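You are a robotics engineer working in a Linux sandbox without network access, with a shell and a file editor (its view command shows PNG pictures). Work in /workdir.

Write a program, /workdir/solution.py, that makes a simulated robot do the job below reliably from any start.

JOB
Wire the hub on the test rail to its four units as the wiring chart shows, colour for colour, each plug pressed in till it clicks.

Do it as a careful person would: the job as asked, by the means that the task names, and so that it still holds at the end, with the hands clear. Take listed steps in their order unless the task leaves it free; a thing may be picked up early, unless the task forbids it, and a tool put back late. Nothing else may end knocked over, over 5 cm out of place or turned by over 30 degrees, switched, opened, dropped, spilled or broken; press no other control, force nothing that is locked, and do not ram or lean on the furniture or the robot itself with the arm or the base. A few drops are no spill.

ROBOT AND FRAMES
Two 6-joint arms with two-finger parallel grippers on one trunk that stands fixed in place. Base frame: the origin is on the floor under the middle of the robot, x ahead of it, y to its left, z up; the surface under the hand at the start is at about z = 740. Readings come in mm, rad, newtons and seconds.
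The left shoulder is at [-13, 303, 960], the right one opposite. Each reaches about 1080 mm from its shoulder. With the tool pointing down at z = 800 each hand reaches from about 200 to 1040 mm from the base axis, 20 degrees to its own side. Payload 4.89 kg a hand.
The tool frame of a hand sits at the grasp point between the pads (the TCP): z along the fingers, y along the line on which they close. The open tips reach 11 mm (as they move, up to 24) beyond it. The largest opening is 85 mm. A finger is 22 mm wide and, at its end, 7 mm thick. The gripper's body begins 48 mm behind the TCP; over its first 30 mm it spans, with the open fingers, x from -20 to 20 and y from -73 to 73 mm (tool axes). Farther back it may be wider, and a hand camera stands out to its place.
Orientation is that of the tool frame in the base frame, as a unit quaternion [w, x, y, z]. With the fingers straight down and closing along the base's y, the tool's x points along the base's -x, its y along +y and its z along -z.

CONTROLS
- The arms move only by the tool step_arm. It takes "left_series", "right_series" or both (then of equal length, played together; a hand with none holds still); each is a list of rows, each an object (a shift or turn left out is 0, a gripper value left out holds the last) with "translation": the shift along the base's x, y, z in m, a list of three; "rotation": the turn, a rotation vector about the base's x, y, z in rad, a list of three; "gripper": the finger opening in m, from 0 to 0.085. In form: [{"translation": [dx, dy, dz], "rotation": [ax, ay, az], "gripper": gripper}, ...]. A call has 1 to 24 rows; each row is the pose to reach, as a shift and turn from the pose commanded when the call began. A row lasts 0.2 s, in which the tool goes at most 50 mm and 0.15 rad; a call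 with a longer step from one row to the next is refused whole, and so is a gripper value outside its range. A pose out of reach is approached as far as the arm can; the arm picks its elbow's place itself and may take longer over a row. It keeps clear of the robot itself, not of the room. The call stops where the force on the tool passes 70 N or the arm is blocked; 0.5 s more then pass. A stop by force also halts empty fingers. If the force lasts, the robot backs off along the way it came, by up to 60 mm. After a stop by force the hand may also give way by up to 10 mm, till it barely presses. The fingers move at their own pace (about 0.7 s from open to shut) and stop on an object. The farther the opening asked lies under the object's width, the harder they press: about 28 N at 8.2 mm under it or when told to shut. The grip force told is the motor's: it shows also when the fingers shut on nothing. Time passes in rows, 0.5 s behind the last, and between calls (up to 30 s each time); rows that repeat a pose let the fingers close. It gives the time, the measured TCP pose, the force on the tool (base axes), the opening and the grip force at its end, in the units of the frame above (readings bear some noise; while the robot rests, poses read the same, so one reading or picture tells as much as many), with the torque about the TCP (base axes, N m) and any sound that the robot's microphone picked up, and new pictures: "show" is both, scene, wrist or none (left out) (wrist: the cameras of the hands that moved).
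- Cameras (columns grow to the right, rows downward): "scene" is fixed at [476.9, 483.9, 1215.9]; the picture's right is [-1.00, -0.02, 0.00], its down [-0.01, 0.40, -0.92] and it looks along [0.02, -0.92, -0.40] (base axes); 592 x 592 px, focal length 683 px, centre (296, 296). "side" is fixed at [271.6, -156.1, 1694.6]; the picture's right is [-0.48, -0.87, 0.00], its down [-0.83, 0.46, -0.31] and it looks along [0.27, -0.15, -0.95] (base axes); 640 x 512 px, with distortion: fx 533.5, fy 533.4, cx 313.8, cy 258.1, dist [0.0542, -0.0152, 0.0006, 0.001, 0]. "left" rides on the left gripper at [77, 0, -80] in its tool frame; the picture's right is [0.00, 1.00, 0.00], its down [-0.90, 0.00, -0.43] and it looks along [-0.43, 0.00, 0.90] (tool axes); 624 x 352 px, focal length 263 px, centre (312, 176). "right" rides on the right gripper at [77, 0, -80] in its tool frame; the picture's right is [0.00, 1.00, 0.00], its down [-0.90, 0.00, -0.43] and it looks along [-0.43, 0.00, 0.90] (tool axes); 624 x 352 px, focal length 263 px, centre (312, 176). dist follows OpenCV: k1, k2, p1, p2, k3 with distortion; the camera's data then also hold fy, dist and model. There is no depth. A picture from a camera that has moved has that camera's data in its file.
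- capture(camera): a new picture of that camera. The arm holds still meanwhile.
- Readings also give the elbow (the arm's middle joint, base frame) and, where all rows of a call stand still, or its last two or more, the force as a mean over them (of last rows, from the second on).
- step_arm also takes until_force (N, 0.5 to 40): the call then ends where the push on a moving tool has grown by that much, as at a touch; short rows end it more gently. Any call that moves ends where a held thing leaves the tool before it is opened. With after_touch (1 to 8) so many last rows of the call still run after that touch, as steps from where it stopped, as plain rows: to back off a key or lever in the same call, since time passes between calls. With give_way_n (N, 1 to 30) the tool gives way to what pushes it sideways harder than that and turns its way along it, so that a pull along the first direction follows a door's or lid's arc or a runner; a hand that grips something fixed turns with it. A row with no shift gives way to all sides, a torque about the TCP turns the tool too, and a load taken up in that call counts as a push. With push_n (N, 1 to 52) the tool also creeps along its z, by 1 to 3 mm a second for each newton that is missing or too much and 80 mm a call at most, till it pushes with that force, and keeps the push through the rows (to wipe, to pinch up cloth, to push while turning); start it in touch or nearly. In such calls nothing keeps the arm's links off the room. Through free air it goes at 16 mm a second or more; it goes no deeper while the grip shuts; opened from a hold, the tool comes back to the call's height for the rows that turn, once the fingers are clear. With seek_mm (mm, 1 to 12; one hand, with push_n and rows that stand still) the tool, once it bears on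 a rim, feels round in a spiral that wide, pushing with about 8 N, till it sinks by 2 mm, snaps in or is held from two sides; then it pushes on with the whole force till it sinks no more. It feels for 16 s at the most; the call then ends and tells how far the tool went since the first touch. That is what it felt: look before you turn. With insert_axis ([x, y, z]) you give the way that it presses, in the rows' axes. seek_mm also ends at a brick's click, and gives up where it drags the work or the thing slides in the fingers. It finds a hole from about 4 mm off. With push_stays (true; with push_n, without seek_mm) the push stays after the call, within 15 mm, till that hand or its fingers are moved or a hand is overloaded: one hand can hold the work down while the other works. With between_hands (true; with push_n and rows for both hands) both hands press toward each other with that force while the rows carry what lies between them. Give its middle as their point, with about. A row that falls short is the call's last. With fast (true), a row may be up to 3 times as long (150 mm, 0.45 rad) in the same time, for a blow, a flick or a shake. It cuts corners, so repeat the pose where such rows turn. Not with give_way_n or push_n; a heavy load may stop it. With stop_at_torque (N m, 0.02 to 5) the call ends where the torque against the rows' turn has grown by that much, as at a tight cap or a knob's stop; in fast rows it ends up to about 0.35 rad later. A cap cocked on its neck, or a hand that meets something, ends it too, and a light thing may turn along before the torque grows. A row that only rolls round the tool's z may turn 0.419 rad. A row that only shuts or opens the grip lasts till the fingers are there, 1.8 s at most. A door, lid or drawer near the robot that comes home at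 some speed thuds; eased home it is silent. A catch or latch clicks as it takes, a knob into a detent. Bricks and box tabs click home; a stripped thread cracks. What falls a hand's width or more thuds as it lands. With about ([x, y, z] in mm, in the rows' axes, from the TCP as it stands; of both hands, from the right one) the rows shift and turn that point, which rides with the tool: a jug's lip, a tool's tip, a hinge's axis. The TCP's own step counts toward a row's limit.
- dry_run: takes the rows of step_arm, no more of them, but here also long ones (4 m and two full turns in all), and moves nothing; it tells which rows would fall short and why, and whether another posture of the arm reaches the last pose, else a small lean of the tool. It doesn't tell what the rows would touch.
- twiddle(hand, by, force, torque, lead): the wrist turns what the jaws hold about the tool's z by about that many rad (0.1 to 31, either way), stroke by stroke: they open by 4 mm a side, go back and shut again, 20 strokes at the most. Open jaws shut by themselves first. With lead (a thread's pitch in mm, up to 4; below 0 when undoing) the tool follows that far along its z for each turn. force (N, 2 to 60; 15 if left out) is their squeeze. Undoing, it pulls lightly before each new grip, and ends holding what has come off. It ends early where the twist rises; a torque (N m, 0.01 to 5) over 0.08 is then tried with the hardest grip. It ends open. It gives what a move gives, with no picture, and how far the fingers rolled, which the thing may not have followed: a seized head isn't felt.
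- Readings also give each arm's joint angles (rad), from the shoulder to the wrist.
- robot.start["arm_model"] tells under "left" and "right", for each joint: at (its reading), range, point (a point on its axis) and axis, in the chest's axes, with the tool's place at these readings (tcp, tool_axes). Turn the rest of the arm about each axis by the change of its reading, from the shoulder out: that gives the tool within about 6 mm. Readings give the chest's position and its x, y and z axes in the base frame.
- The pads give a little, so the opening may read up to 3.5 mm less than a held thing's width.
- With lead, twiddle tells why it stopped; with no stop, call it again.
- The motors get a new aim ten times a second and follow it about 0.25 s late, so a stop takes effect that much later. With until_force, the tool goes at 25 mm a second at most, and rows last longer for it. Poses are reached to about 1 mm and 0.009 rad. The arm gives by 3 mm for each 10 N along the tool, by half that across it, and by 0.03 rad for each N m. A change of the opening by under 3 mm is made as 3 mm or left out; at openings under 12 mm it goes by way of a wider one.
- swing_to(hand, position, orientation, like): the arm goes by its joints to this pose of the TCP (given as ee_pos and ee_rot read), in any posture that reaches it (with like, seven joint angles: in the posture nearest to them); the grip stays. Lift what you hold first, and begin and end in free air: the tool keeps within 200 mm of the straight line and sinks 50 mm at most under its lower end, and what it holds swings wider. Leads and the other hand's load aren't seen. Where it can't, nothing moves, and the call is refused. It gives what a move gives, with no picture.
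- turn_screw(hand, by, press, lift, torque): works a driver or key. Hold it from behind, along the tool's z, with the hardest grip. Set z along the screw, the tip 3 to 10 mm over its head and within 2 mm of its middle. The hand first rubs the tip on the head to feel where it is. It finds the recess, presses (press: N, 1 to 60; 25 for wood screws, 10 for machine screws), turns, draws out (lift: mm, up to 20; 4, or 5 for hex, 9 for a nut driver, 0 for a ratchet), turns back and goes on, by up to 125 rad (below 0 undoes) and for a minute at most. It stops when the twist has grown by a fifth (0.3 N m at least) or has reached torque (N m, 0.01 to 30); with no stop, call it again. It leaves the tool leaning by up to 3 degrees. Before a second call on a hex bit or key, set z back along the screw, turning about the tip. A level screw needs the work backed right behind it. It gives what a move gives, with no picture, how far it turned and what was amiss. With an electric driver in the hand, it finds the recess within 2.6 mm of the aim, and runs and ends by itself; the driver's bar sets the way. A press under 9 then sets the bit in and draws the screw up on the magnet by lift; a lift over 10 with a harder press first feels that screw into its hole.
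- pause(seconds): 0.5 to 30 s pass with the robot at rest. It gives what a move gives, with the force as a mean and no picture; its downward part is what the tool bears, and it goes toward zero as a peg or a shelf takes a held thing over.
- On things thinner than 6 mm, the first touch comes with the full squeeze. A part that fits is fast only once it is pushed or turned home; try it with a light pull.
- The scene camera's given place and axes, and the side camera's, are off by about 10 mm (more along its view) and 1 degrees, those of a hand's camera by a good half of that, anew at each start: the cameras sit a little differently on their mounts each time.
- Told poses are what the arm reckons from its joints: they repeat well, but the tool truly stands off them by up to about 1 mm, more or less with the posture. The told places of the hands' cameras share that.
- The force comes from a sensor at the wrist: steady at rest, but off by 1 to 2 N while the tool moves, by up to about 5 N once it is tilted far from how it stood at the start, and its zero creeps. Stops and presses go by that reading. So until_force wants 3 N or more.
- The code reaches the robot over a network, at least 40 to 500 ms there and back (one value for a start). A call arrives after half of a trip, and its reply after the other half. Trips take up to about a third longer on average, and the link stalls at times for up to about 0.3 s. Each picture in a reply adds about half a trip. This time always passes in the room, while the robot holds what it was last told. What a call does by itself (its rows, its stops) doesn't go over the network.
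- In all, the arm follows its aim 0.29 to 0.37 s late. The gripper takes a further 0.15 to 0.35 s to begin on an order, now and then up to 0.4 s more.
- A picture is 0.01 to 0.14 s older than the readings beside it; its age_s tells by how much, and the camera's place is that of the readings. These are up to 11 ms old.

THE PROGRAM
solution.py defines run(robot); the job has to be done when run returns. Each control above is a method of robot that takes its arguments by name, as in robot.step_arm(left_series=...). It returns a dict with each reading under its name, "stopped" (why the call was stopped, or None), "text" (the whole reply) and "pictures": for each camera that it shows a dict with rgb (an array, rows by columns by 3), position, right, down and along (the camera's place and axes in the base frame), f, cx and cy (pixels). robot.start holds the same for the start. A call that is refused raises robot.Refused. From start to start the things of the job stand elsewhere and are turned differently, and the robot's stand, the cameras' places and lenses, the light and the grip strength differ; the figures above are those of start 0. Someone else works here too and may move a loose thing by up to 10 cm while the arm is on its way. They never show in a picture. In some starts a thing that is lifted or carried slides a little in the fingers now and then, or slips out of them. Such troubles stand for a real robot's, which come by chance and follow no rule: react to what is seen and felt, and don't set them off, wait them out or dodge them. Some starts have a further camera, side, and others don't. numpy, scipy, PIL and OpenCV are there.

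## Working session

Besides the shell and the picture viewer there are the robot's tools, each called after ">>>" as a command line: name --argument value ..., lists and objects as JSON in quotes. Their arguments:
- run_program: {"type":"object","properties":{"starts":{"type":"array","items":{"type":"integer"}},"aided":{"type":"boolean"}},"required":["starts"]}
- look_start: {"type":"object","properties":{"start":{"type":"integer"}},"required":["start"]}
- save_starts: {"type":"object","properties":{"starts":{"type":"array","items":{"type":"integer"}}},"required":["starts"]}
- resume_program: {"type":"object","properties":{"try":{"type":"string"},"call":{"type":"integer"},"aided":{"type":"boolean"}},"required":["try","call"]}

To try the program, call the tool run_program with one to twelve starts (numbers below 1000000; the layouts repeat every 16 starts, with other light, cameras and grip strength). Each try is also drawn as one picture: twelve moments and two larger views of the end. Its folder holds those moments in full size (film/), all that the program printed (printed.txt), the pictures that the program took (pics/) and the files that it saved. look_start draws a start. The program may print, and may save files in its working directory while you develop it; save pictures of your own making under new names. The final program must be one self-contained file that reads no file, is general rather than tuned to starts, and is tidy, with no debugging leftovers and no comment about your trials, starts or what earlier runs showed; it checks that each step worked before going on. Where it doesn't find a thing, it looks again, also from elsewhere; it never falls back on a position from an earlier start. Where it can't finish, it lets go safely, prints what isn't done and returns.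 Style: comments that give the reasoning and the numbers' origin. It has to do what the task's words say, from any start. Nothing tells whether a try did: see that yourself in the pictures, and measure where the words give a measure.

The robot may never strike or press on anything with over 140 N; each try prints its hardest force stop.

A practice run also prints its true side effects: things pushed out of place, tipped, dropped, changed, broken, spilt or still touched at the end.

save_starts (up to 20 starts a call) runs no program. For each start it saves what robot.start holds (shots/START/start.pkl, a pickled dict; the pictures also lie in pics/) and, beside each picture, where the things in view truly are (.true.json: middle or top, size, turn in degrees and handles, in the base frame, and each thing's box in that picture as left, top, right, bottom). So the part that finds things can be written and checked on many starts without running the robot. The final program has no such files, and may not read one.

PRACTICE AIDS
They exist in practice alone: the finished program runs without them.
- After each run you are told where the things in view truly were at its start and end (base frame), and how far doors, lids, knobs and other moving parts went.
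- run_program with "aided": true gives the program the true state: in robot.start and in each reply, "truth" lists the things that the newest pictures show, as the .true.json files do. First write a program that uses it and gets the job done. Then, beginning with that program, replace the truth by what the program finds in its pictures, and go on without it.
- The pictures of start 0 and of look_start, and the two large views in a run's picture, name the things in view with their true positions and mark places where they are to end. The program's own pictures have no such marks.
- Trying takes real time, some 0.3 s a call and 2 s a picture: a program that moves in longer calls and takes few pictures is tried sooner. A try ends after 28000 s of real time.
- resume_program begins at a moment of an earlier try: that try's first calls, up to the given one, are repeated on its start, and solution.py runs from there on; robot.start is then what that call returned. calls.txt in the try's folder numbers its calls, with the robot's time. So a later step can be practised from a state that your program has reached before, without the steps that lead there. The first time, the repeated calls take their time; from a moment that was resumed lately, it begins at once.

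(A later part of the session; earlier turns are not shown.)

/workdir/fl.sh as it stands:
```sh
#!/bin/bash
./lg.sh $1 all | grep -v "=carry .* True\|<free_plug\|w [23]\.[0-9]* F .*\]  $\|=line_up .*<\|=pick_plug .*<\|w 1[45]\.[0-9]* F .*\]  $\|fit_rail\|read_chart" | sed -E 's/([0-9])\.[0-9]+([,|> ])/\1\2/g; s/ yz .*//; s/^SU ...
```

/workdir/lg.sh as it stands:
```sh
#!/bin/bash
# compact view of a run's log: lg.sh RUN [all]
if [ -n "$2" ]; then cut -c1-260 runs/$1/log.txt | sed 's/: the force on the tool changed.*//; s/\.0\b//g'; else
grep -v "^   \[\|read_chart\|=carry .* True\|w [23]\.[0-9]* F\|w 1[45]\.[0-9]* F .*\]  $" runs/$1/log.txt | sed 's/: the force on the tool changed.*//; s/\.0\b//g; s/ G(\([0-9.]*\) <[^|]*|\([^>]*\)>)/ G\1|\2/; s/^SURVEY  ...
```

View /workdir/runs/024_start6/film.png

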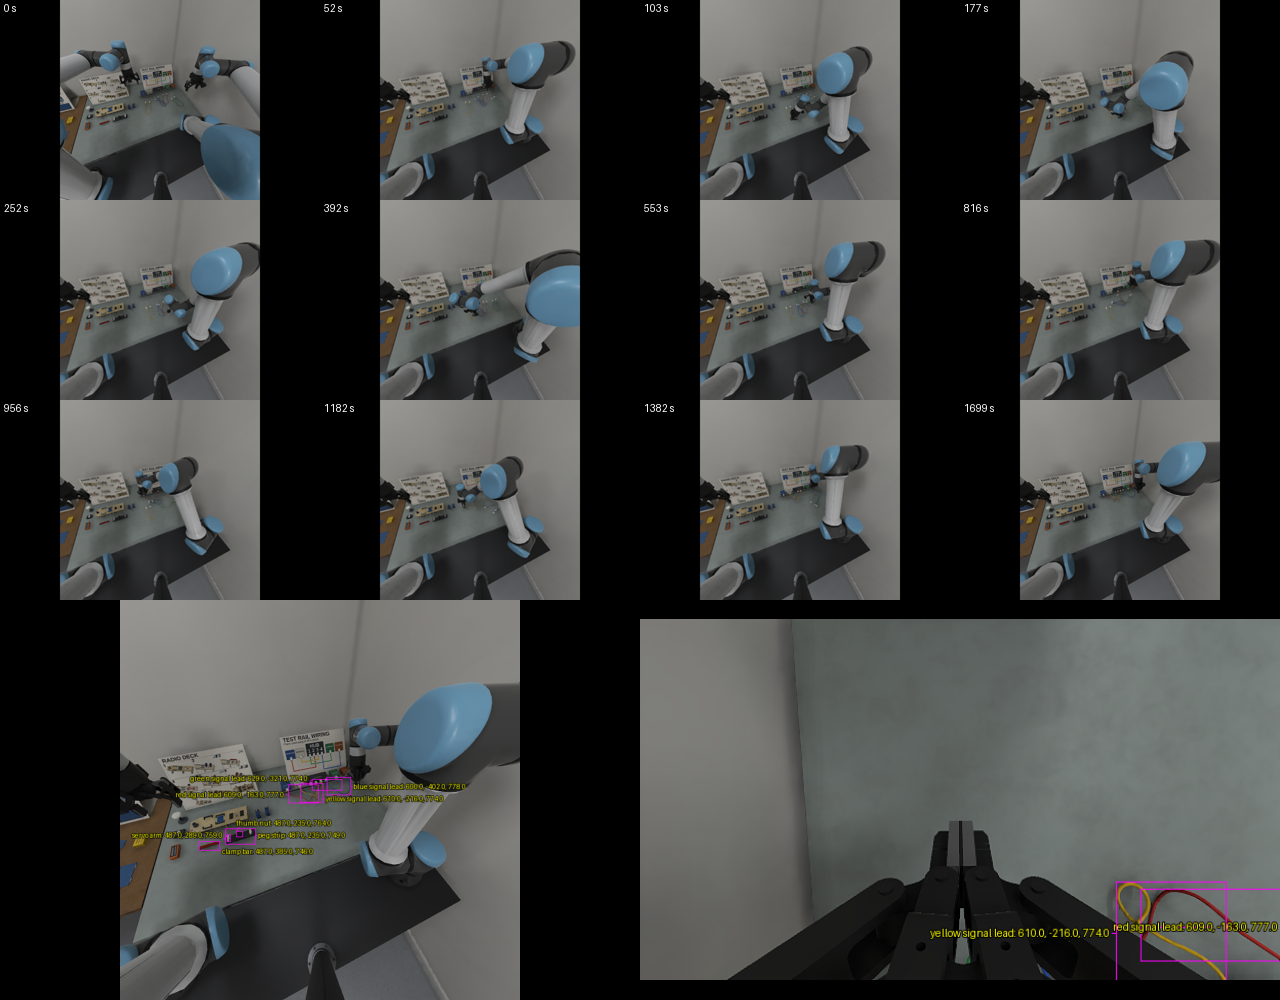

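```bash
cd /workdir; grep -n "press\|line_up\|pick_plug\|spot\|>wire\|lay_down" runs/024_start8/log.txt | sed -n '/blue/,$p' | cut -c1-220; echo; grep -A8 "AIRSPEED G" runs/024_start8/log.txt | cut -c1-220 | head -24
```

```text
76: >wire 321  blue <-179.8,33.3,5.0|-12,-0,0> TELEMETRY G(2.4 <-185.5,41.3,28.7|-12,2,-16>)
78:  =pick_plug 329 <-6.3,0.4,23.2|0,-2,-13>
80:  =line_up 333 [<-5.8,0.4,23.7|0,-2,-13> <-14.7,-200.5,77.1|0,2,-13>]
81:  =press 343 miss -7.9:2 -7.0:4 -6.1:6 -5.9:11 -5.7:16 -5.6:18 -5.7:25 yz [-0.2, 0.8] [-0.7, 3.3] w 15.20
82:  =line_up 345 [<-5.8,0.4,23.7|0,-2,-13> <-14.6,-200.6,77.1|0,2,-13>]
83:  =press 352 miss -7.5:4 -7.3:9 -7.2:13 yz [0.3, -0.2] [0.2, 0.7] w 15.20
84:  =line_up 354 [<-5.9,0.4,23.7|0,1,-13> <-13.5,-200.4,77.4|-0,-1,-13>]
85:  =press 362 miss -6.5:4 -6.3:8 -6.1:11 -6.0:14 yz [-0.2, -0.5] [-0.9, 1.1] w 15.20
86:  =line_up 364 [<-5.6,0.5,24.1|-0,-0,-15> <-13.8,-199.5,77.4|0,0,-15>]
87:  =press 372 miss -6.8:3 -6.5:7 -6.5:11 -6.4:16 yz [-0.1, 0.2] [-0.2, 0.8] w 15.20
88:  =line_up 374 [<-5.9,0.4,23.9|0,-1,-13> <-14.1,-200.4,77.4|0,1,-13>]
89:  =press 382 miss -6.8:4 -6.4:7 -6.0:11 -5.9:14 yz [0.6, 0.3] [-0.2, 2.7] w 15.20
90:  =line_up 384 [<-5.8,0.4,23.9|0,-1,-13> <-14.2,-200.3,77.5|0,1,-13>]
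91:  =press 392 miss -6.6:4 -6.4:7 -6.1:10 -5.7:14 yz [-0.6, 0.2] [-0.4, 1.5] w 15.20
92:  =line_up 394 [None None]
93: >lay_down 394 <-185.5,41.3,28.7|-12,2,-16> <-33.5,-195.2,99.4|0,1,-13> <-183.8,60.9,99.1|-12,2,-16>
96: >wire 409  blue <-179.8,32.8,5.0|-13,-0,0> TELEMETRY G(2.4 <-185.5,40.8,28.7|-12,2,-16>)
98:  =pick_plug 417 <-5.7,0.4,22.8|0,-2,-12>
100:  =line_up 421 [<-5.5,0.4,22.8|0,-2,-12> <-14.1,-200.8,76.2|0,2,-12>]
101:  =press 431 CLICK -6.5:4 -6.1:6 -5.9:9 -4.4:10 -3.9:12 -0.4:8 yz [-0.6, 0.4] [0.5, -0.5] w 15.60
104: >wire 442  blue <-195.3,-56.5,5.0|102,-0,0> HUB 4 G(0.1 <-193.9,-63.6,24.7|102,2,0>)
106:  =pick_plug 451 <-7.4,-0.0,19.5|0,-2,0>
108:  =line_up 454 [<-6.8,-0.0,19.6|0,-1,0> <-15.2,-51.0,73.6|-0,1,0>]
109:  =press 464 CLICK -6.9:3 -6.3:5 -6.2:11 -4.2:11 -3.3:13 -0.1:8 yz [-0.2, 0.1] [-0.3, -1.0] w 14.80

 >wire 211  yellow <-175.1,195.3,5.0|-3,-0,0> AIRSPEED G(0.1 <-182.4,195.6,24.7|-3,2,0>)
    call 220 t 507.00 <-182.8,196.1,24.1|-1,2,0> w 14.80 F [-0.8, 0.5, 1.7]  
  =pick_plug 220 <-7.2,-0.0,19.3|0,-2,0>
  =carry 222 True
  =line_up 225 [<-5.3,-0.0,20.6|-0,11,0> <-13.3,125.0,71.4|0,1,0>]
  =press 237 miss -8.7:3 -8.1:3 -7.5:7 -7.3:11 -6.5:13 -6.1:15 -5.7:18 -5.3:20 -4.9:23 -4.3:26 yz [-0.5, 1.8] [-0.3, 1.7] w 14.80
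  =line_up 239 [None None]
 >lay_down 239 <-182.4,195.6,24.7|-3,2,0> <-32.7,123.9,100.0|0,1,0> <-185.1,195.8,100.0|-3,2,0>
    call 242 t 564.80 <-182.8,196.3,27.8|-2,2,0> w 14.80 F [-0.5, 0.0, 2.2]  12 : the force on the tool changed by as mu 
--
 >wire 253  yellow <-175.1,195.8,5.0|-1,-0,0> AIRSPEED G(0.1 <-182.4,196.0,24.7|-1,2,0>)
    call 262 t 604.50 <-182.4,195.6,24.3|-1,2,0> w 15.20 F [-1.0, -1.0, 1.9]  
  =pick_plug 262 <-6.5,-0.0,19.5|0,-2,0>
  =carry 264 True
  =line_up 265 [<-6.8,-0.0,19.2|0,-1,0> <-15.1,124.9,73.1|-0,1,0>]
  =press 276 CLICK -7.0:3 -6.1:6 -5.4:10 -4.5:10 -3.8:13 -3.3:14 -0.3:9 yz [-0.5, 0.6] [0.3, 0.2] w 14.80
SURVEY call 287 looks 85 t 656.50 cpu 3 seated 5  0.59 0.63 0.59 0.60 0.81
   [y [<-160.7,259.3,5.0|87,-0,0>]] [b [<-179.8,33.4,5.0|-12,-0,0> <-177.1,80.5,5.0|-14,-0,0>]]
 >wire 287  yellow <-160.7,259.3,5.0|87,-0,0> HUB 3 G(0.1 <-161.1,252.0,24.7|87,2,0>)
```

>>> run_program --starts '[32,33,34,35,36,37,41,42,43,44,46,47]' --aided true

```text
start 32: the program ran to its end; ended at 984 s after 366 calls; force stops 0; side effects: none; picture: runs/025_start32/film.png
truly, at the start (base frame, mm): red signal lead middle [569.0, -298.0, 743.0]; red lead plug middle [663.0, -274.0, 745.0], turned -90.0 degrees; red lead plug middle [663.0, -322.0, 745.0], turned -90.0 degrees; yellow signal lead middle [551.0, -53.0, 743.0]; yellow lead plug middle [646.0, -34.0, 745.0], turned -93.0 degrees; yellow lead plug middle [644.0, -82.0, 745.0], turned -93.0 degrees; green signal lead middle [533.0, -487.0, 743.0]; green lead plug middle [616.0, -438.0, 745.0], turned -73.0 degrees; green lead plug middle [629.0, -484.0, 745.0], turned -73.0 degrees; blue signal lead middle [564.0, -174.0, 743.0]; blue lead plug middle [661.0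, -174.0, 745.0], turned -105.0 degrees; blue lead plug middle [648.0, -221.0, 745.0], turned -105.0 degrees; tail servo middle [587.0, 78.0, 762.0], turned 0.0 degrees; tail servo middle [587.0, 130.0, 762.0], turned 0.0 degrees; servo arm middle [487.0, 181.0, 759.0], turned -90.0 degrees; thumb nut middle [487.0, 235.0, 764.0], turned -90.0 degrees
truly, at the end (base frame, mm): red signal lead middle [611.0, -155.0, 781.0]; red lead plug middle [678.0, -252.0, 794.0], turned -95.0 degrees; red lead plug middle [679.0, -65.0, 794.0], turned -90.0 degrees; yellow signal lead middle [605.0, -219.0, 783.0]; yellow lead plug middle [679.0, -286.0, 794.0], turned -93.0 degrees; yellow lead plug middle [679.0, -146.0, 794.0], turned -86.0 degrees; green signal lead middle [596.0, -307.0, 780.0]; green lead plug middle [679.0, -219.0, 794.0], turned -88.0 degrees; green lead plug middle [679.0, -395.0, 794.0], turned -91.0 degrees; blue signal lead middle [592.0, -398.0, 780.0]; blue lead plug middle [679.0, -321.0, 794.0], turned -89.0 degrees; blue lead plug middle [679.0, -475.0, 794.0], turned -90.0 degrees; wiring chart middle [845.0, -331.0, 873.0], turned -91.0 degrees; servo arm middle [487.0, 289.0, 759.0], turned -90.0 degrees; thumb nut middle [487.0, 235.0, 764.0], turned -90.0 degrees; clamp bar middle [487.0, 385.0, 746.0], turned -90.0 degrees

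start 33: the simulator could not run this start; take another

start 34: the program ran to its end; ended at 1366 s after 542 calls; force stops 0; side effects: none; picture: runs/025_start34/film.png
truly, at the start (base frame, mm): red signal lead middle [534.0, -329.0, 743.0]; red lead plug middle [631.0, -334.0, 745.0], turned -107.0 degrees; red lead plug middle [617.0, -380.0, 745.0], turned -107.0 degrees; yellow signal lead middle [468.0, -126.0, 743.0]; yellow lead plug middle [551.0, -76.0, 745.0], turned -73.0 degrees; yellow lead plug middle [565.0, -121.0, 745.0], turned -73.0 degrees; green signal lead middle [565.0, -418.0, 743.0]; green lead plug middle [660.0, -432.0, 745.0], turned -113.0 degrees; green lead plug middle [641.0, -476.0, 745.0], turned -113.0 degrees; blue signal lead middle [572.0, -210.0, 743.0]; blue lead plug middle [667.0, -193.0, 745.0], turned -94.0 degrees; blue lead plug middle [664.0, -240.0, 745.0], turned -94.0 degrees; tail servo middle [587.0, 78.0, 762.0], turned 0.0 degrees; tail servo middle [587.0, 130.0, 762.0], turned 0.0 degrees; servo arm middle [487.0, 181.0, 759.0], turned -90.0 degrees; thumb nut middle [487.0, 235.0, 764.0], turned -90.0 degrees
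truly, at the end (base frame, mm): red signal lead middle [598.0, -159.0, 779.0]; red lead plug middle [679.0, -65.0, 794.0], turned -90.0 degrees; red lead plug middle [679.0, -253.0, 794.0], turned -90.0 degrees; yellow signal lead middle [606.0, -218.0, 781.0]; yellow lead plug middle [679.0, -287.0, 794.0], turned -90.0 degrees; yellow lead plug middle [679.0, -145.0, 794.0], turned -89.0 degrees; green signal lead middle [597.0, -306.0, 776.0]; green lead plug middle [679.0, -219.0, 794.0], turned -89.0 degrees; green lead plug middle [679.0, -394.0, 794.0], turned -94.0 degrees; blue signal lead middle [595.0, -392.0, 779.0]; blue lead plug middle [679.0, -321.0, 794.0], turned -90.0 degrees; blue lead plug middle [679.0, -475.0, 794.0], turned -90.0 degrees; wiring chart middle [851.0, -282.0, 873.0], turned -93.0 degrees; servo arm middle [487.0, 289.0, 759.0], turned -90.0 degrees; thumb nut middle [487.0, 235.0, 764.0], turned -90.0 degrees; clamp bar middle [487.0, 385.0, 746.0], turned -90.0 degrees

start 35: the program ran to its end; ended at 964 s after 365 calls; force stops 0; side effects: none; picture: runs/025_start35/film.png
truly, at the start (base frame, mm): red signal lead middle [658.0, -272.0, 743.0]; red lead plug middle [753.0, -289.0, 745.0], turned -114.0 degrees; red lead plug middle [734.0, -333.0, 745.0], turned -114.0 degrees; yellow signal lead middle [537.0, -102.0, 743.0]; yellow lead plug middle [633.0, -108.0, 745.0], turned -108.0 degrees; yellow lead plug middle [619.0, -153.0, 745.0], turned -108.0 degrees; green signal lead middle [621.0, -431.0, 743.0]; green lead plug middle [716.0, -417.0, 745.0], turned -96.0 degrees; green lead plug middle [711.0, -465.0, 745.0], turned -96.0 degrees; blue signal lead middle [672.0,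 -175.0, 743.0]; blue lead plug middle [752.0, -117.0, 745.0], turned -74.0 degrees; blue lead plug middle [765.0, -163.0, 745.0], turned -74.0 degrees; tail servo middle [687.0, 78.0, 762.0], turned 0.0 degrees; servo arm middle [587.0, 181.0, 759.0], turned -90.0 degrees; tail servo middle [687.0, 130.0, 762.0], turned 0.0 degrees; thumb nut middle [587.0, 235.0, 764.0], turned -90.0 degrees
truly, at the end (base frame, mm): red signal lead middle [711.0, -155.0, 781.0]; red lead plug middle [778.0, -251.0, 794.0], turned -96.0 degrees; red lead plug middle [779.0, -65.0, 794.0], turned -89.0 degrees; yellow signal lead middle [691.0, -216.0, 780.0]; yellow lead plug middle [779.0, -145.0, 794.0], turned -89.0 degrees; yellow lead plug middle [779.0, -286.0, 794.0], turned -92.0 degrees; green signal lead middle [696.0, -305.0, 779.0]; green lead plug middle [779.0, -219.0, 794.0], turned -87.0 degrees; green lead plug middle [779.0, -394.0, 794.0], turned -94.0 degrees; blue signal lead middle [692.0, -401.0, 780.0]; blue lead plug middle [779.0, -321.0, 794.0], turned -88.0 degrees; blue lead plug middle [779.0, -474.0, 794.0], turned -93.0 degrees; wiring chart middle [961.0, -145.0, 873.0], turned -90.0 degrees; tail servo middle [687.0, 78.0, 762.0], turned 0.0 degrees; servo arm middle [587.0, 289.0, 759.0], turned -90.0 degrees; thumb nut middle [587.0, 235.0, 764.0], turned -90.0 degrees

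start 36: the program ran to its end; ended at 1222 s after 445 calls; force stops 0; side effects: none; picture: runs/025_start36/film.png
truly, at the start (base frame, mm): red signal lead middle [541.0, -344.0, 744.0]; red lead plug middle [607.0, -273.0, 745.0], turned -57.0 degrees; red lead plug middle [633.0, -314.0, 745.0], turned -57.0 degrees; yellow signal lead middle [525.0, -117.0, 743.0]; yellow lead plug middle [620.0, -99.0, 745.0], turned -94.0 degrees; yellow lead plug middle [617.0, -147.0, 745.0], turned -94.0 degrees; green signal lead middle [477.0, -363.0, 743.0]; green lead plug middle [567.0, -396.0, 745.0], turned -124.0 degrees; green lead plug middle [539.0, -437.0, 745.0], turned -126.0 degrees; blue signal lead middle [578.0, -215.0, 743.0]; blue lead plug middle [668.0, -179.0, 745.0], turned -83.0 degrees; blue lead plug middle [674.0, -227.0, 745.0], turned -83.0 degrees; tail servo middle [587.0, 78.0, 762.0], turned 0.0 degrees; tail servo middle [587.0, 130.0, 762.0], turned 0.0 degrees; servo arm middle [487.0, 181.0, 759.0], turned -90.0 degrees; thumb nut middle [487.0, 235.0, 764.0], turned -90.0 degrees
truly, at the end (base frame, mm): red signal lead middle [598.0, -159.0, 778.0]; red lead plug middle [679.0, -65.0, 794.0], turned -89.0 degrees; red lead plug middle [679.0, -253.0, 794.0], turned -91.0 degrees; yellow signal lead middle [606.0, -219.0, 778.0]; yellow lead plug middle [679.0, -287.0, 794.0], turned -90.0 degrees; yellow lead plug middle [679.0, -145.0, 793.0], turned -88.0 degrees; green signal lead middle [598.0, -307.0, 775.0]; green lead plug middle [679.0, -219.0, 794.0], turned -89.0 degrees; green lead plug middle [679.0, -395.0, 794.0], turned -91.0 degrees; blue signal lead middle [593.0, -398.0, 779.0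]; blue lead plug middle [679.0, -321.0, 794.0], turned -87.0 degrees; blue lead plug middle [679.0, -475.0, 794.0], turned -91.0 degrees; wiring chart middle [834.0, -210.0, 873.0], turned -89.0 degrees; servo arm middle [487.0, 289.0, 759.0], turned -90.0 degrees; thumb nut middle [487.0, 235.0, 764.0], turned -90.0 degrees; clamp bar middle [487.0, 385.0, 746.0], turned -90.0 degrees

start 37: the program ran to its end; ended at 1106 s after 448 calls; force stops 0; side effects: none; picture: runs/025_start37/film.png
truly, at the start (base frame, mm): red signal lead middle [554.0, -285.0, 743.0]; red lead plug middle [649.0, -272.0, 745.0], turned -99.0 degrees; red lead plug middle [645.0, -320.0, 745.0], turned -97.0 degrees; yellow signal lead middle [462.0, -86.0, 743.0]; yellow lead plug middle [557.0, -97.0, 745.0], turned -111.0 degrees; yellow lead plug middle [540.0, -142.0, 745.0], turned -111.0 degrees; green signal lead middle [485.0, -421.0, 743.0]; green lead plug middle [580.0, -408.0, 745.0], turned -96.0 degrees; green lead plug middle [575.0, -456.0, 745.0], turned -96.0 degrees; blue signal lead middle [498.0, -233.0, 744.0]; blue lead plug middle [586.0, -189.0, 745.0], turned -77.0 degrees; blue lead plug middle [593.0, -237.0, 745.0], turned -77.0 degrees; tail servo middle [587.0, 78.0, 762.0], turned 0.0 degrees; tail servo middle [587.0, 130.0, 762.0], turned 0.0 degrees; servo arm middle [487.0, 181.0, 759.0], turned -90.0 degrees; thumb nut middle [487.0, 235.0, 764.0], turned -90.0 degrees
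truly, at the end (base frame, mm): red signal lead middle [597.0, -158.0, 780.0]; red lead plug middle [679.0, -65.0, 794.0], turned -90.0 degrees; red lead plug middle [679.0, -252.0, 794.0], turned -94.0 degrees; yellow signal lead middle [608.0, -218.0, 776.0]; yellow lead plug middle [679.0, -287.0, 793.0], turned -90.0 degrees; yellow lead plug middle [679.0, -145.0, 794.0], turned -89.0 degrees; green signal lead middle [598.0, -307.0, 776.0]; green lead plug middle [679.0, -219.0, 794.0], turned -89.0 degrees; green lead plug middle [679.0, -395.0, 794.0], turned -90.0 degrees; blue signal lead middle [592.0, -396.0, 779.0]; blue lead plug middle [678.0, -321.0, 794.0], turned -89.0 degrees; blue lead plug middle [679.0, -474.0, 794.0], turned -94.0 degrees; wiring chart middle [857.0, -241.0, 873.0], turned -88.0 degrees; servo arm middle [487.0, 289.0, 759.0], turned -90.0 degrees; thumb nut middle [487.0, 235.0, 764.0], turned -90.0 degrees; clamp bar middle [487.0, 385.0, 746.0], turned -90.0 degrees

start 41: the program ran to its end; ended at 935 s after 364 calls; force stops 0; side effects: none; picture: runs/025_start41/film.png
truly, at the start (base frame, mm): red signal lead middle [653.0, -292.0, 744.0]; red lead plug middle [749.0, -315.0, 745.0], turned -117.0 degrees; red lead plug middle [723.0, -356.0, 745.0], turned -115.0 degrees; yellow signal lead middle [532.0, -157.0, 743.0]; yellow lead plug middle [616.0, -109.0, 745.0], turned -74.0 degrees; yellow lead plug middle [629.0, -155.0, 745.0], turned -74.0 degrees; green signal lead middle [657.0, -547.0, 743.0]; green lead plug middle [724.0, -479.0, 745.0], turned -59.0 degrees; green lead plug middle [749.0, -520.0, 745.0], turned -59.0 degrees; blue signal lead middle [683.0, -264.0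, 743.0]; blue lead plug middle [743.0, -188.0, 745.0], turned -53.0 degrees; blue lead plug middle [771.0, -227.0, 745.0], turned -52.0 degrees; tail servo middle [687.0, 78.0, 762.0], turned 0.0 degrees; servo arm middle [587.0, 181.0, 759.0], turned -90.0 degrees; tail servo middle [687.0, 130.0, 762.0], turned 0.0 degrees; thumb nut middle [587.0, 235.0, 764.0], turned -90.0 degrees
truly, at the end (base frame, mm): red signal lead middle [711.0, -155.0, 780.0]; red lead plug middle [779.0, -252.0, 794.0], turned -95.0 degrees; red lead plug middle [779.0, -65.0, 794.0], turned -89.0 degrees; yellow signal lead middle [690.0, -217.0, 780.0]; yellow lead plug middle [778.0, -145.0, 794.0], turned -87.0 degrees; yellow lead plug middle [778.0, -286.0, 794.0], turned -92.0 degrees; green signal lead middle [696.0, -307.0, 778.0]; green lead plug middle [779.0, -219.0, 794.0], turned -86.0 degrees; green lead plug middle [779.0, -394.0, 794.0], turned -91.0 degrees; blue signal lead middle [692.0, -399.0, 778.0]; blue lead plug middle [778.0, -321.0, 794.0], turned -87.0 degrees; blue lead plug middle [779.0, -474.0, 794.0], turned -91.0 degrees; wiring chart middle [968.0, -169.0, 873.0], turned -92.0 degrees; servo arm middle [587.0, 289.0, 759.0], turned -90.0 degrees; thumb nut middle [587.0, 235.0, 764.0], turned -90.0 degrees; clamp bar middle [587.0, 385.0, 746.0], turned -90.0 degrees

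start 42: the simulator could not run this start; take another

start 43: the program ran to its end; ended at 1447 s after 550 calls; force stops 0; side effects: none; picture: runs/025_start43/film.png
truly, at the start (base frame, mm): red signal lead middle [579.0, -243.0, 743.0]; red lead plug middle [670.0, -212.0, 745.0], turned -86.0 degrees; red lead plug middle [674.0, -260.0, 745.0], turned -86.0 degrees; yellow signal lead middle [428.0, -187.0, 743.0]; yellow lead plug middle [519.0, -156.0, 745.0], turned -85.0 degrees; yellow lead plug middle [523.0, -204.0, 745.0], turned -85.0 degrees; green signal lead middle [485.0, -426.0, 743.0]; green lead plug middle [579.0, -409.0, 745.0], turned -94.0 degrees; green lead plug middle [576.0, -457.0, 745.0], turned -94.0 degrees; blue signal lead middle [544.0, -326.0, 743.0]; blue lead plug middle [635.0, -293.0, 745.0], turned -85.0 degrees; blue lead plug middle [640.0, -341.0, 745.0], turned -85.0 degrees; tail servo middle [587.0, 78.0, 762.0], turned 0.0 degrees; servo arm middle [487.0, 181.0, 759.0], turned -90.0 degrees; tail servo middle [587.0, 130.0, 762.0], turned 0.0 degrees; thumb nut middle [487.0, 235.0, 764.0], turned -90.0 degrees
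truly, at the end (base frame, mm): red signal lead middle [597.0, -160.0, 781.0]; red lead plug middle [679.0, -65.0, 794.0], turned -89.0 degrees; red lead plug middle [679.0, -253.0, 794.0], turned -91.0 degrees; yellow signal lead middle [607.0, -220.0, 779.0]; yellow lead plug middle [679.0, -286.0, 794.0], turned -90.0 degrees; yellow lead plug middle [679.0, -145.0, 794.0], turned -87.0 degrees; green signal lead middle [597.0, -307.0, 778.0]; green lead plug middle [679.0, -219.0, 794.0], turned -89.0 degrees; green lead plug middle [679.0, -395.0, 794.0], turned -91.0 degrees; blue signal lead middle [592.0, -397.0, 781.0]; blue lead plug middle [679.0, -321.0, 794.0], turned -90.0 degrees; blue lead plug middle [679.0, -475.0, 794.0], turned -91.0 degrees; wiring chart middle [862.0, -242.0, 873.0], turned -95.0 degrees; servo arm middle [487.0, 289.0, 759.0], turned -90.0 degrees; thumb nut middle [487.0, 235.0, 764.0], turned -90.0 degrees; clamp bar middle [487.0, 385.0, 746.0], turned -90.0 degrees

start 44: the simulator could not run this start; take another

start 46: the simulator could not run this start; take another

start 47: the program ran to its end; ended at 1024 s after 401 calls; force stops 0; side effects: none; picture: runs/025_start47/film.png
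truly, at the start (base frame, mm): red signal lead middle [474.0, -338.0, 743.0]; red lead plug middle [548.0, -275.0, 745.0], turned -64.0 degrees; red lead plug middle [569.0, -318.0, 745.0], turned -64.0 degrees; yellow signal lead middle [548.0, -122.0, 743.0]; yellow lead plug middle [640.0, -91.0, 745.0], turned -85.0 degrees; yellow lead plug middle [644.0, -139.0, 745.0], turned -85.0 degrees; green signal lead middle [556.0, -347.0, 743.0]; green lead plug middle [647.0, -312.0, 745.0], turned -120.0 degrees; green lead plug middle [623.0, -353.0, 745.0], turned -120.0 degrees; blue signal lead middle [578.0, -202.0, 743.0]; blue lead plug middle [675.0, -206.0, 745.0], turned -107.0 degrees; blue lead plug middle [661.0, -252.0, 745.0], turned -107.0 degrees; tail servo middle [587.0, 78.0, 762.0], turned 0.0 degrees; tail servo middle [587.0, 130.0, 762.0], turned 0.0 degrees; servo arm middle [487.0, 181.0, 759.0], turned -90.0 degrees; thumb nut middle [487.0, 235.0, 764.0], turned -90.0 degrees
truly, at the end (base frame, mm): red signal lead middle [610.0, -158.0, 783.0]; red lead plug middle [679.0, -253.0, 794.0], turned -90.0 degrees; red lead plug middle [679.0, -65.0, 794.0], turned -90.0 degrees; yellow signal lead middle [606.0, -219.0, 782.0]; yellow lead plug middle [679.0, -287.0, 794.0], turned -91.0 degrees; yellow lead plug middle [679.0, -146.0, 794.0], turned -87.0 degrees; green signal lead middle [606.0, -321.0, 773.0]; green lead plug middle [679.0, -219.0, 794.0], turned -90.0 degrees; green lead plug middle [679.0, -395.0, 794.0], turned -91.0 degrees; blue signal lead middle [593.0, -398.0, 778.0]; blue lead plug middle [679.0, -321.0, 794.0], turned -89.0 degrees; blue lead plug middle [679.0, -475.0, 794.0], turned -91.0 degrees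; wiring chart middle [859.0, -286.0, 873.0], turned -87.0 degrees; servo arm middle [487.0, 289.0, 759.0], turned -90.0 degrees; thumb nut middle [487.0, 235.0, 764.0], turned -90.0 degrees; peg strip middle [487.0, 235.0, 749.0], turned -90.0 degrees
```

```bash
cd /workdir; ls runs | tail -14; for s in 33 42 44 46; do echo == $s; ls runs/025_start$s 2>/dev/null; tail -3 runs/025_start$s/log.txt 2>/dev/null| cut -c1-200; done; python sm.py 025; df -h /workdir /tmp | cat; free -m; du -sh runs
```

```text
024_start7
024_start8
025_start32
025_start33
025_start34
025_start35
025_start36
025_start37
025_start41
025_start42
025_start43
025_start44
025_start46
025_start47
== 33
log.txt
pics
printed.txt
solution.py
  =carry 69 True
  =line_up 70 [<-6.3,0.0,19.1|0,-1,-0> <-14.6,17.1,73.3|0,1,-0>]
  =press 80 CLICK -6.7:3 -6.2:6 -6.0:10 -4.7:9 -3.8:12 -0.8:7 yz [-0.2, 0.1] [0.1, -0.4] w 14.80
== 42
log.txt
pics
printed.txt
solution.py
   [r [<-17.9,-162.5,5.0|4,-0,0> <-20.8,-114.5,5.0|3,-0,0>]] [y [<-176.4,186.9,5.0|-7,-0,0> <-178.8,131.7,5.0|-10,-0,0>]] [g [<-183.1,-63.0,5.0|-12,-0,0> <-175.0,-7.3,5.0|-9,-0,0>]] [b [<-186.5,10.8,5
 >drag 78 G(0.7 <-176.6,-151.2,26.3|-89,15,0>)
    call 84 t 223.80 <-176.7,-151.2,26.2|-89,15,0> w 2.50 F [-0.5, 0.1, 0.1]  
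== 44
log.txt
pics
printed.txt
solution.py
  =carry 88 True
  =line_up 89 [<-7.0,-0.0,22.7|0,1,0> <-14.5,17.0,77.1|0,-1,0>]
  =press 99 CLICK -6.9:3 -6.5:5 -5.9:7 -4.7:9 -4.2:11 -0.7:8 yz [0.3, 0.6] [0.1, 0.7] w 14.80
== 46
log.txt
pics
printed.txt
solution.py
  =carry 68 True
  =line_up 69 [<-6.9,0.0,19.8|-0,-2,-0> <-15.4,125.0,73.9|0,2,-0>]
  =press 80 CLICK -6.7:3 -5.8:5 -5.3:8 -5.4:10 -3.6:12 -3.4:13 0.2:9 yz [0.0, -0.2] [0.2, 0.5] w 14.70
025_start32 d d d d r>H2! r>REC! g>H1! g>COM! y>AIR! y>H3! b>TEL! b>H4! 1205
025_start33 d d[cannot] r>H2! 80 C
025_start34 d d d d r>H2! r>REC[pick] r>REC[pick] lay_anew POP g>H1! g>COM! y>AIR! y>H3x! b>TELx! free:b free:b b>H4! free:r r>REC! r>H2! 1420
025_start35 d d d r>H2! r>REC! g>H1! g>COM! free:b b>TEL! b>H4! y>H3! y>AIRx! 1180
025_start36 d d d d g>H1! g>COM! d y>AIR! y>H3! r>H2! lay_anew POP b>TEL! b>H4! r>H2! r>REC! 1309
025_start37 d d d d y>AIR! y>H3!18 g>H1! g>COM! free:b r>H2! lay_anew POP b>TEL! b>H4! r>H2! r>REC! 1284
025_start41 d d d r>H2! r>REC! g>H1! g>COM! y>H3! y>AIR! b>TELx! b>H4x! 1195
025_start42 d d d d 84 t
025_start43 d d d y>AIR[pick] y>AIR[pick] lay_anew[pick] g>H1! g>COM! b>TEL! b>H4! r>H2[pick] r>H2[pick] lay_anew[pick] lay_anew[pick] lay_anew lay_anew[pick] y>AIR! y>H3x! r>H2[pick] r>H2! r>REC! 1465
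025_start44 d d d r>H2! 99 C
025_start46 d d y>AIR! 80 C
025_start47 d d d d g>COM! g>H1[pick] g>H1! r>H2x! r>REC(2.8)! y>AIR! y>H3! b>TEL! b>H4! 1247
Filesystem      Size  Used Avail Use% Mounted on
/dev/vda        252G  5.0G   77G   7% /
/dev/vda        252G  5.0G   77G   7% /
               total        used        free      shared  buff/cache   available
Mem:            3984         382        3159          13         675        3602
Swap:              0           0           0
3.4G	runs
```

```bash
cd /workdir; ./fl.sh 025_start43; dmesg 2>/dev/null | tail -5
```

```text
L8 n0  [r [<-17,57,5|4> <-13,10,5|5>]] [y [<-168,113,5|5> <-164,65,5|5>]] [g [<-108,-138,5|-4> <-111,-186,5|-3>]] [b [<-48,-71,5|6> <-52,-23,5|6>]]
 >drag 18 G(1 <-208,-59,26|-87,30,0>)
L15 n0  [r [<-16,57,5|4> <-13,9,5|5>]] [y [<-168,113,5|5> <-164,65,5|5>]] [g [<-108,-138,5|-3> <-111,-186,5|-4>]] [b [<-178,-58,5|-10> <-176,-9,5|-9>]]
 >drag 38 G(1 <-264,-150,26|86,-30,-0>)
L22 n0  [r [<-17,57,5|4> <-13,9,5|5>]] [y [<-168,113,5|5> <-164,65,5|5>]] [g [<-182,-113,5|-15> <-184,-164,5|-17>]] [b [<-178,-58,5|-10> <-175,-9,5|-9>]]
 >drag 58 G(2 <-172,23,26|-88,30,-0>)
L29 n0  [r [<-176,65,5|-19> <-179,37,5|-9>]] [y [<-164,113,5|3> <-164,84,5|14>]] [g [<-182,-113,5|-16> <-184,-163,5|-17>]] [b [<-178,-57,5|-10> <-175,-9,5|-9>]]
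 >wire 77  yellow <-164,113,5|3> AIRSPEED G(0 <-171,113,24|3,2,-0>)
  =pick_plug 84 None
L37 n0  [r [<-176,66,5|-19> <-179,37,5|-9>]] [y [<-163,113,5|3> <-164,84,5|14>]] [g [<-182,-113,5|-16> <-184,-164,5|-17>]] [b [<-178,-58,5|-10> <-175,-9,5|-9>]]
 >wire 95  yellow <-163,113,5|3> AIRSPEED G(0 <-171,113,24|3,2,-0>)
  =pick_plug 102 None
L45 n0  [r [<-176,66,5|-19,-5,1> <-179,37,5|-9>]] [y [<-163,113,5|3> <-164,84,5|14>]] [g [<-182,-113,5|-16> <-184,-164,5|-17>]] [b [<-176,-9,5|-9> <-178,-58,5|-10>]]
 >lay_anew 113  yellow
  =pick_plug 120 None
L53 n0  [r [<-175,66,5|-19,-5,1> <-179,37,5|-9>]] [y [<-163,113,5|3> <-163,84,5|14>]] [g [<-182,-113,5|-15> <-184,-164,5|-16>]] [b [<-178,-58,5|-11> <-176,-9,5|-9>]]
 >wire 131  green <-182,-113,5|-15> HUB 1 G(0 <-189,-111,24|-15,2,0>)
  =press 154 CLICK
L62 n1  [r [<-182,38,6|-8,5,-65> <-176,66,5|-20>]] [y [<-163,113,5|3> <-163,84,5|14>]] [g [<-200,-94,7|-97,-3,8>]] [b [<-178,-57,5|-10> <-176,-8,5|-10>]]
 >wire 165  green <-200,-94,7|-97,-3,8> COMPASS G(0 <-202,-87,26|-97,-1,8>)
  =press 187 CLICK
L71 n2  [r [<-175,66,5|-19,-5,1> <-179,37,5|-9>]] [y [<-163,113,5|3> <-163,84,5|14>]] [b [<-178,-58,5|-10> <-176,-9,5|-10>]]
 >wire 198  blue <-178,-58,5|-10> TELEMETRY G(2 <-184,-50,28|-10,2,-16>)
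    call 206 t 579 <-184,-51,27|-9,2,-16> w 16 F [-1, -0, 3.7]  
  =press 220 CLICK
L80 n3  [r [<-175,66,5|-19,-5,2> <-179,37,5|-9>]] [y [<-163,113,5|3> <-164,84,5|14>]] [b [<-182,-59,5|96>]]
 >wire 231  blue <-182,-59,5|96> HUB 4 G(0 <-182,-66,24|96,2,0>)
  =press 254 CLICK
L89 n4  [r [<-175,66,5|-19> <-179,37,5|-9>]] [y [<-163,113,5|3> <-163,84,5|14>]]
 >wire 265  red <-179,37,5|-9> HUB 2 G(0 <-187,38,24|-9,2,0>)
  =pick_plug 272 None
L97 n4  [r [<-175,66,5|-19,-5,1> <-179,37,5|-9>]] [y [<-163,113,5|3> <-163,84,5|14>]]
 >wire 283  red <-179,37,5|-9> HUB 2 G(0 <-187,38,24|-9,2,0>)
  =pick_plug 290 None
L105 n4  [r [<-175,66,5|-17> <-179,37,5|-9>]] [y [<-164,113,5|3> <-163,84,5|14>]]
 >lay_anew 301  red
  =pick_plug 308 None
L113 n4  [r [<-174,67,5|-17,-5,-2> <-179,37,5|-8>]] [y [<-163,113,5|3> <-162,84,5|14>]]
 >lay_anew 319  red
  =pick_plug 326 None
L121 n4  [r [<-173,67,5|-16> <-179,37,5|-9>]] [y [<-164,113,5|3> <-161,84,5|14>]]
 >lay_anew 337  yellow
 >lay_down 346 <-197,230,27|-0,2,0> <-173,113,100|4,2,0> <-237,230,317|-0,2,0>
L129 n4  [r [<-179,37,5|-9> <-171,65,5|-20>]] [y [<-190,231,5|-11> <-246,138,5|-43>]]
 >lay_anew 362  red
  =pick_plug 369 None
L137 n4  [r [<-179,37,5|-9> <-171,66,5|-20>]] [y [<-190,231,5|-11> <-246,138,5|-43>]]
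 >wire 380  yellow <-246,138,5|-43> AIRSPEED G(0 <-252,143,24|-43,2,0>)
  =press 402 CLICK
L146 n5  [r [<-179,37,5|-9> <-171,65,5|-20>]] [y [<-170,248,5|88>]]
 >wire 413  yellow <-170,248,5|88> HUB 3 G(0 <-171,241,24|88,2,0>)
  =press 435 miss -6.1:7 -6.1:10 -5.9:15
  =press 448 CLICK
L157 n6  [r [<-179,37,5|-9> <-171,65,5|-21>]]
L164 n6  [r [<-179,37,5|-9> <-171,65,5|-20>]]
 >wire 467  red <-179,37,5|-9> HUB 2 G(0 <-187,38,24|-9,2,0>)
  =pick_plug 474 None
L172 n6  [r [<-179,37,5|-9> <-171,65,5|-20>]]
 >wire 485  red <-179,37,5|-9> HUB 2 G(0 <-186,38,24|-9,2,-0>)
  =press 507 CLICK
L181 n7  [r [<-92,123,6|57,0,-7>]]
 >wire 518  red <-92,123,6|57,0,-7> RECEIVER G(1 <-100,115,28|58,12,-7>)
  =press 539 CLICK
L190 n8  
END real 1465.00
```

```bash
cd /workdir; ./fl.sh 025_start34 | head -48; cat common.py lib0.py | head -60; cat map.py
```

```text
L8 n0  [r [<-70,-110,5|-17> <-56,-64,5|-17>]] [y [<-121,148,5|17> <-136,194,5|17>]] [g [<-27,-162,5|-23> <-46,-206,5|-23>]] [b [<-23,29,5|-4> <-19,77,5|-4>]]
 >drag 18 G(1 <-279,122,26|-71,-30,0>)
L15 n0  [r [<-70,-110,5|-18> <-56,-64,5|-17>]] [y [<-176,143,5|-5> <-174,192,5|-4>]] [g [<-27,-162,5|-23> <-46,-206,5|-23>]] [b [<-23,29,5|-4> <-19,76,5|-4>]]
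 >drag 38 G(1 <-179,66,26|86,-30,-0>)
L22 n0  [r [<-70,-110,5|-17> <-56,-64,5|-17>]] [y [<-176,143,5|-5> <-174,192,5|-4>]] [g [<-27,-162,5|-23> <-46,-206,5|-23>]] [b [<-174,46,5|-8> <-173,97,5|-6>]]
 >drag 58 G(0 <-213,-39,26|76,15,0>)
L29 n0  [r [<-180,-65,5|-16> <-179,-12,5|-15>]] [y [<-176,143,5|-5> <-174,192,5|-4>]] [g [<-27,-162,5|-23> <-45,-206,5|-23>]] [b [<-174,46,5|-8> <-173,97,5|-6>]]
 >drag 78 G(1 <-177,-120,26|63,-30,0>)
L36 n0  [r [<-180,-65,5|-16> <-179,-12,5|-15>]] [y [<-176,143,5|-5> <-175,192,5|-4>]] [g [<-179,-106,5|-12> <-182,-160,5|-15>]] [b [<-173,97,5|-6> <-174,46,5|-8>]]
 >wire 97  red <-179,-12,5|-15> HUB 2 G(0 <-186,-10,24|-15,2,-0>)
  =press 120 CLICK
L45 n1  [r [<-148,-101,5|-81>]] [y [<-175,192,5|-4> <-176,143,5|-5>]] [g [<-179,-106,5|-12> <-182,-160,5|-15>]] [b [<-173,97,5|-6> <-174,47,5|-8>]]
 >wire 131  red <-148,-101,5|-81> RECEIVER G(1 <-149,-93,24|-81,2,-0>)
  =pick_plug 138 None
L53 n1  [r [<-148,-101,5|-80>]] [y [<-176,143,5|-5> <-174,192,5|-4>]] [g [<-180,-106,5|-13> <-182,-160,5|-15>]] [b [<-173,97,5|-6> <-174,46,5|-8>]]
 >wire 149  red <-148,-101,5|-80> RECEIVER G(1 <-149,-93,24|-80,2,0>)
  =pick_plug 156 None
L61 n1  [r [<-148,-101,5|-80>]] [y [<-176,143,5|-5> <-175,192,5|-4>]] [g [<-180,-105,5|-13> <-182,-160,5|-15>]] [b [<-173,97,5|-7> <-174,46,5|-8>]]
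 >lay_anew 167  red
    call 176 t 454 <-33,17,70|0,12,0> w 15 F [0, 0, -0.7]  pop
 >lay_down 176 <-202,-20,26|0,12,0> <-39,17,99|0,12,0> <-242,-20,316|0,12,0>
L69 n0  [r [<-204,-22,5|-41> <-287,-74,5|-59>]] [y [<-174,192,5|-4> <-176,143,5|-5>]] [g [<-176,-106,5|-6> <-183,-160,5|-11>]] [b [<-174,46,5|-8> <-173,97,5|-6>]]
 >wire 192  green <-176,-106,5|-6> HUB 1 G(0 <-183,-105,24|-6,2,0>)
  =press 215 CLICK
L78 n1  [r [<-179,-20,5|-17> <-179,-1,6|-36,-3,-1>]] [y [<-176,143,5|-5> <-174,192,5|-4>]] [g [<-190,-105,5|-87>]] [b [<-173,97,5|-6> <-174,47,5|-8>]]
 >wire 226  green <-190,-105,5|-87> COMPASS G(0 <-190,-98,24|-87,2,0>)
  =press 248 CLICK
L87 n2  [r [<-177,-1,6|-34,-5,-0> <-179,-19,5|-17>]] [y [<-176,143,5|-5> <-175,192,5|-4>]] [b [<-174,47,5|-8> <-173,97,5|-6>]]
 >wire 259  yellow <-176,143,5|-5> AIRSPEED G(0 <-184,144,24|-5,2,0>)
  =press 282 CLICK
L96 n3  [r [<-178,-1,5|-34> <-179,-19,5|-17>]] [y [<-117,240,5|68>]] [b [<-174,46,5|-8> <-174,97,5|-5,-2,9>]]
 >wire 293  yellow <-117,240,5|68> HUB 3 G(0 <-120,233,24|68,2,0>)
  =press 313 miss -6.3:3 -6.2:7 -5.8:10 -5.1:15
  =press 326 CLICK
L106 n4  [r [<-177,-0,5|-34> <-179,-19,5|-17>]] [b [<-174,47,5|-8> <-173,97,5|-6>]]
 >wire 337  blue <-174,47,5|-8> TELEMETRY G(2 <-180,54,28|-7,2,-16>)
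    call 345 t 886 <-180,54,27|-7,2,-15> w 16 F [-0, -0, 2.2]  
  =press 357 miss -6.1:4 -5.6:6 -5.7:10 -5.5:13
  =press 370 CLICK
L116 n5  [r [<-172,-8,5|-17> <-182,-17,2|-80,-14,88>]] [b [<-198,17,8|99,-5,-26>]]
 >free_plug 381  blue <-198,17,8|99,-5,-26>
 >drag 382 G(1 <-188,-42,26|-79,15,-0>)
L123 n5  [r [<-250,-143,5|-58> <-231,-148,5|-76>]] [b [<-212,-120,6|75,-12,-2>]]
 >free_plug 400  blue <-212,-120,6|75,-12,-2>
 >drag 401 G(1 <-229,-174,28|67,-15,-0>)
L130 n5  [r [<-250,-144,5|-58> <-231,-148,5|-75>]] [b [<-154,-116,5|44>]]
 >wire 419  blue <-154,-116,5|44> HUB 4 G(0 <-159,-121,24|44,2,0>)
  =press 442 CLICK
import numpy as np, pickle, cv2
from scipy.spatial.transform import Rotation as Rot
def qR(q): return Rot.from_quat([q[1],q[2],q[3],q[0]]).as_matrix()
DOWN=np.diag([-1.,1,-1])
def pose(yaw=0,pitch=0):
    return Rot.from_euler('z',yaw,degrees=True).as_matrix()@Rot.from_euler('y',-pitch,degrees=True).as_matrix()@DOWN
class Arm:
    def __init__(s,robot,h):
        s.robot=robot;s.h=h;s.p=np.array(robot.start[h+'_ee_pos']);s.R=qR(robot.start[h+'_ee_rot']);s.log=[]
    def go(s,p=None,R=None,grip=None,hold=2,step=40,**kw):
        p=s.p if p is None else np.array(p,float);R=s.R if R is None else R
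        d=p-s.p;w=Rot.from_matrix(R@s.R.T).as_rotvec()
        n=int(max(1,np.ceil(np.linalg.norm(d)/step),np.ceil(np.linalg.norm(w)/.12)))
        rows=[{'translation':list(d*min(i+1,n)/n/1000),'rotation':list(w*min(i+1,n)/n)} for i in range(n+hold)]
        if grip is not None:
            for r in rows:r['gripper']=grip/1000
        r=s.robot.step_arm(**{s.h+'_series':rows},**kw)
        s.p=p;s.R=R
        if r['stopped']: s.p=np.array(r[s.h+'_ee_pos']);s.R=qR(r[s.h+'_ee_rot'])
        h=s.h
        print(len(s.log),r['time_s'],r[h+'_ee_pos'],r[h+'_ee_rot'],'F',r[h+'_ft_force'],'T',r[h+'_torque'],'w',r[h+'_grip_width'],r[h+'_gripper_force'],r['stopped'],{k:v for k,v in r.items() if not k.startswith(('left','right','chest','time','text','pic','truth','stopped'))})
        s.log.append(r)
        return r
import numpy as np, cv2, json, glob
from scipy.spatial.transform import Rotation as Rot
from scipy.optimize import least_squares
class Cam:
    def __init__(s,d,rgb=None):
        s.p=np.array(d['position'],float);M=np.array([d['right'],d['down'],d['along']],float).T
        u,_,vt=np.linalg.svd(M);s.R=u@vt;s.f=d['f'];s.c=np.array([d['cx'],d['cy']]);s.rgb=d.get('rgb',rgb)
    def corr(s,e):
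        import copy
        c=copy.copy(s);c.p=s.p+s.R@e[:3];c.R=s.R@Rot.from_rotvec(e[3:6]).as_matrix();return c
    def proj(s,P):
        q=(np.asarray(P,float)-s.p)@s.R
        return q[...,:2]/q[...,2:]*s.f+s.c-0.5
    def ray(s,uv):
        uv=np.asarray(uv,float);d=np.concatenate([(uv+0.5-s.c)/s.f,np.ones(uv.shape[:-1]+(1,))],-1)
        return d@s.R.T
    def onz(s,uv,z):
        d=s.ray(uv);return s.p+d*((z-s.p[2])/d[...,2:])
def load(f):
    return Cam(json.load(open(f[:-4]+'.json')),cv2.imread(f)[...,::-1].copy())
def tri(obs):
    A=np.zeros((3,3));b=np.zeros(3)
    for c,uv in obs:
        d=c.ray(uv);d/=np.linalg.norm(d);M=np.eye(3)-np.outer(d,d);A+=M;b+=M@c.p
    return np.linalg.solve(A,b)
# map.py RUN LOOK... : top-down mosaics of whole surveys (first look number of each)
from off import *
import sys
R=recs(sys.argv[1]); ims=[]
X,Y=np.meshgrid(np.arange(30,-400,-1.25),np.arange(320,-330,-1.25),indexing='ij')
for a in sys.argv[2:]:
    stack=[];ws=[]
    for r in R[int(a):int(a)+7]:
        v=view_rec(r); L=Look(v); p=v.project(np.stack([X,Y,0*X+4],-1))
        stack.append(sample(L.light,p)); ws.append(sample(L.clear,p)*(sample(L.clear,p)>.99)/(1e3+(X-L.eye[0])**2+(Y-L.eye[1])**2))
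    k=np.argmax(ws,0); im=np.take_along_axis(np.array(stack),k[None,...,None],0)[0]
    im=np.ascontiguousarray(np.uint8(np.clip(im[...,::-1]*140,0,255))); cv2.putText(im,a,(5,335),0,.6,(0,0,0),2); ims.append(im)
while len(ims)%3 and len(ims)>2: ims.append(ims[0]*0)
cv2.imwrite('v/a.png',np.vstack([np.hstack(ims[i:i+3]) for i in range(0,len(ims),3)]))
```

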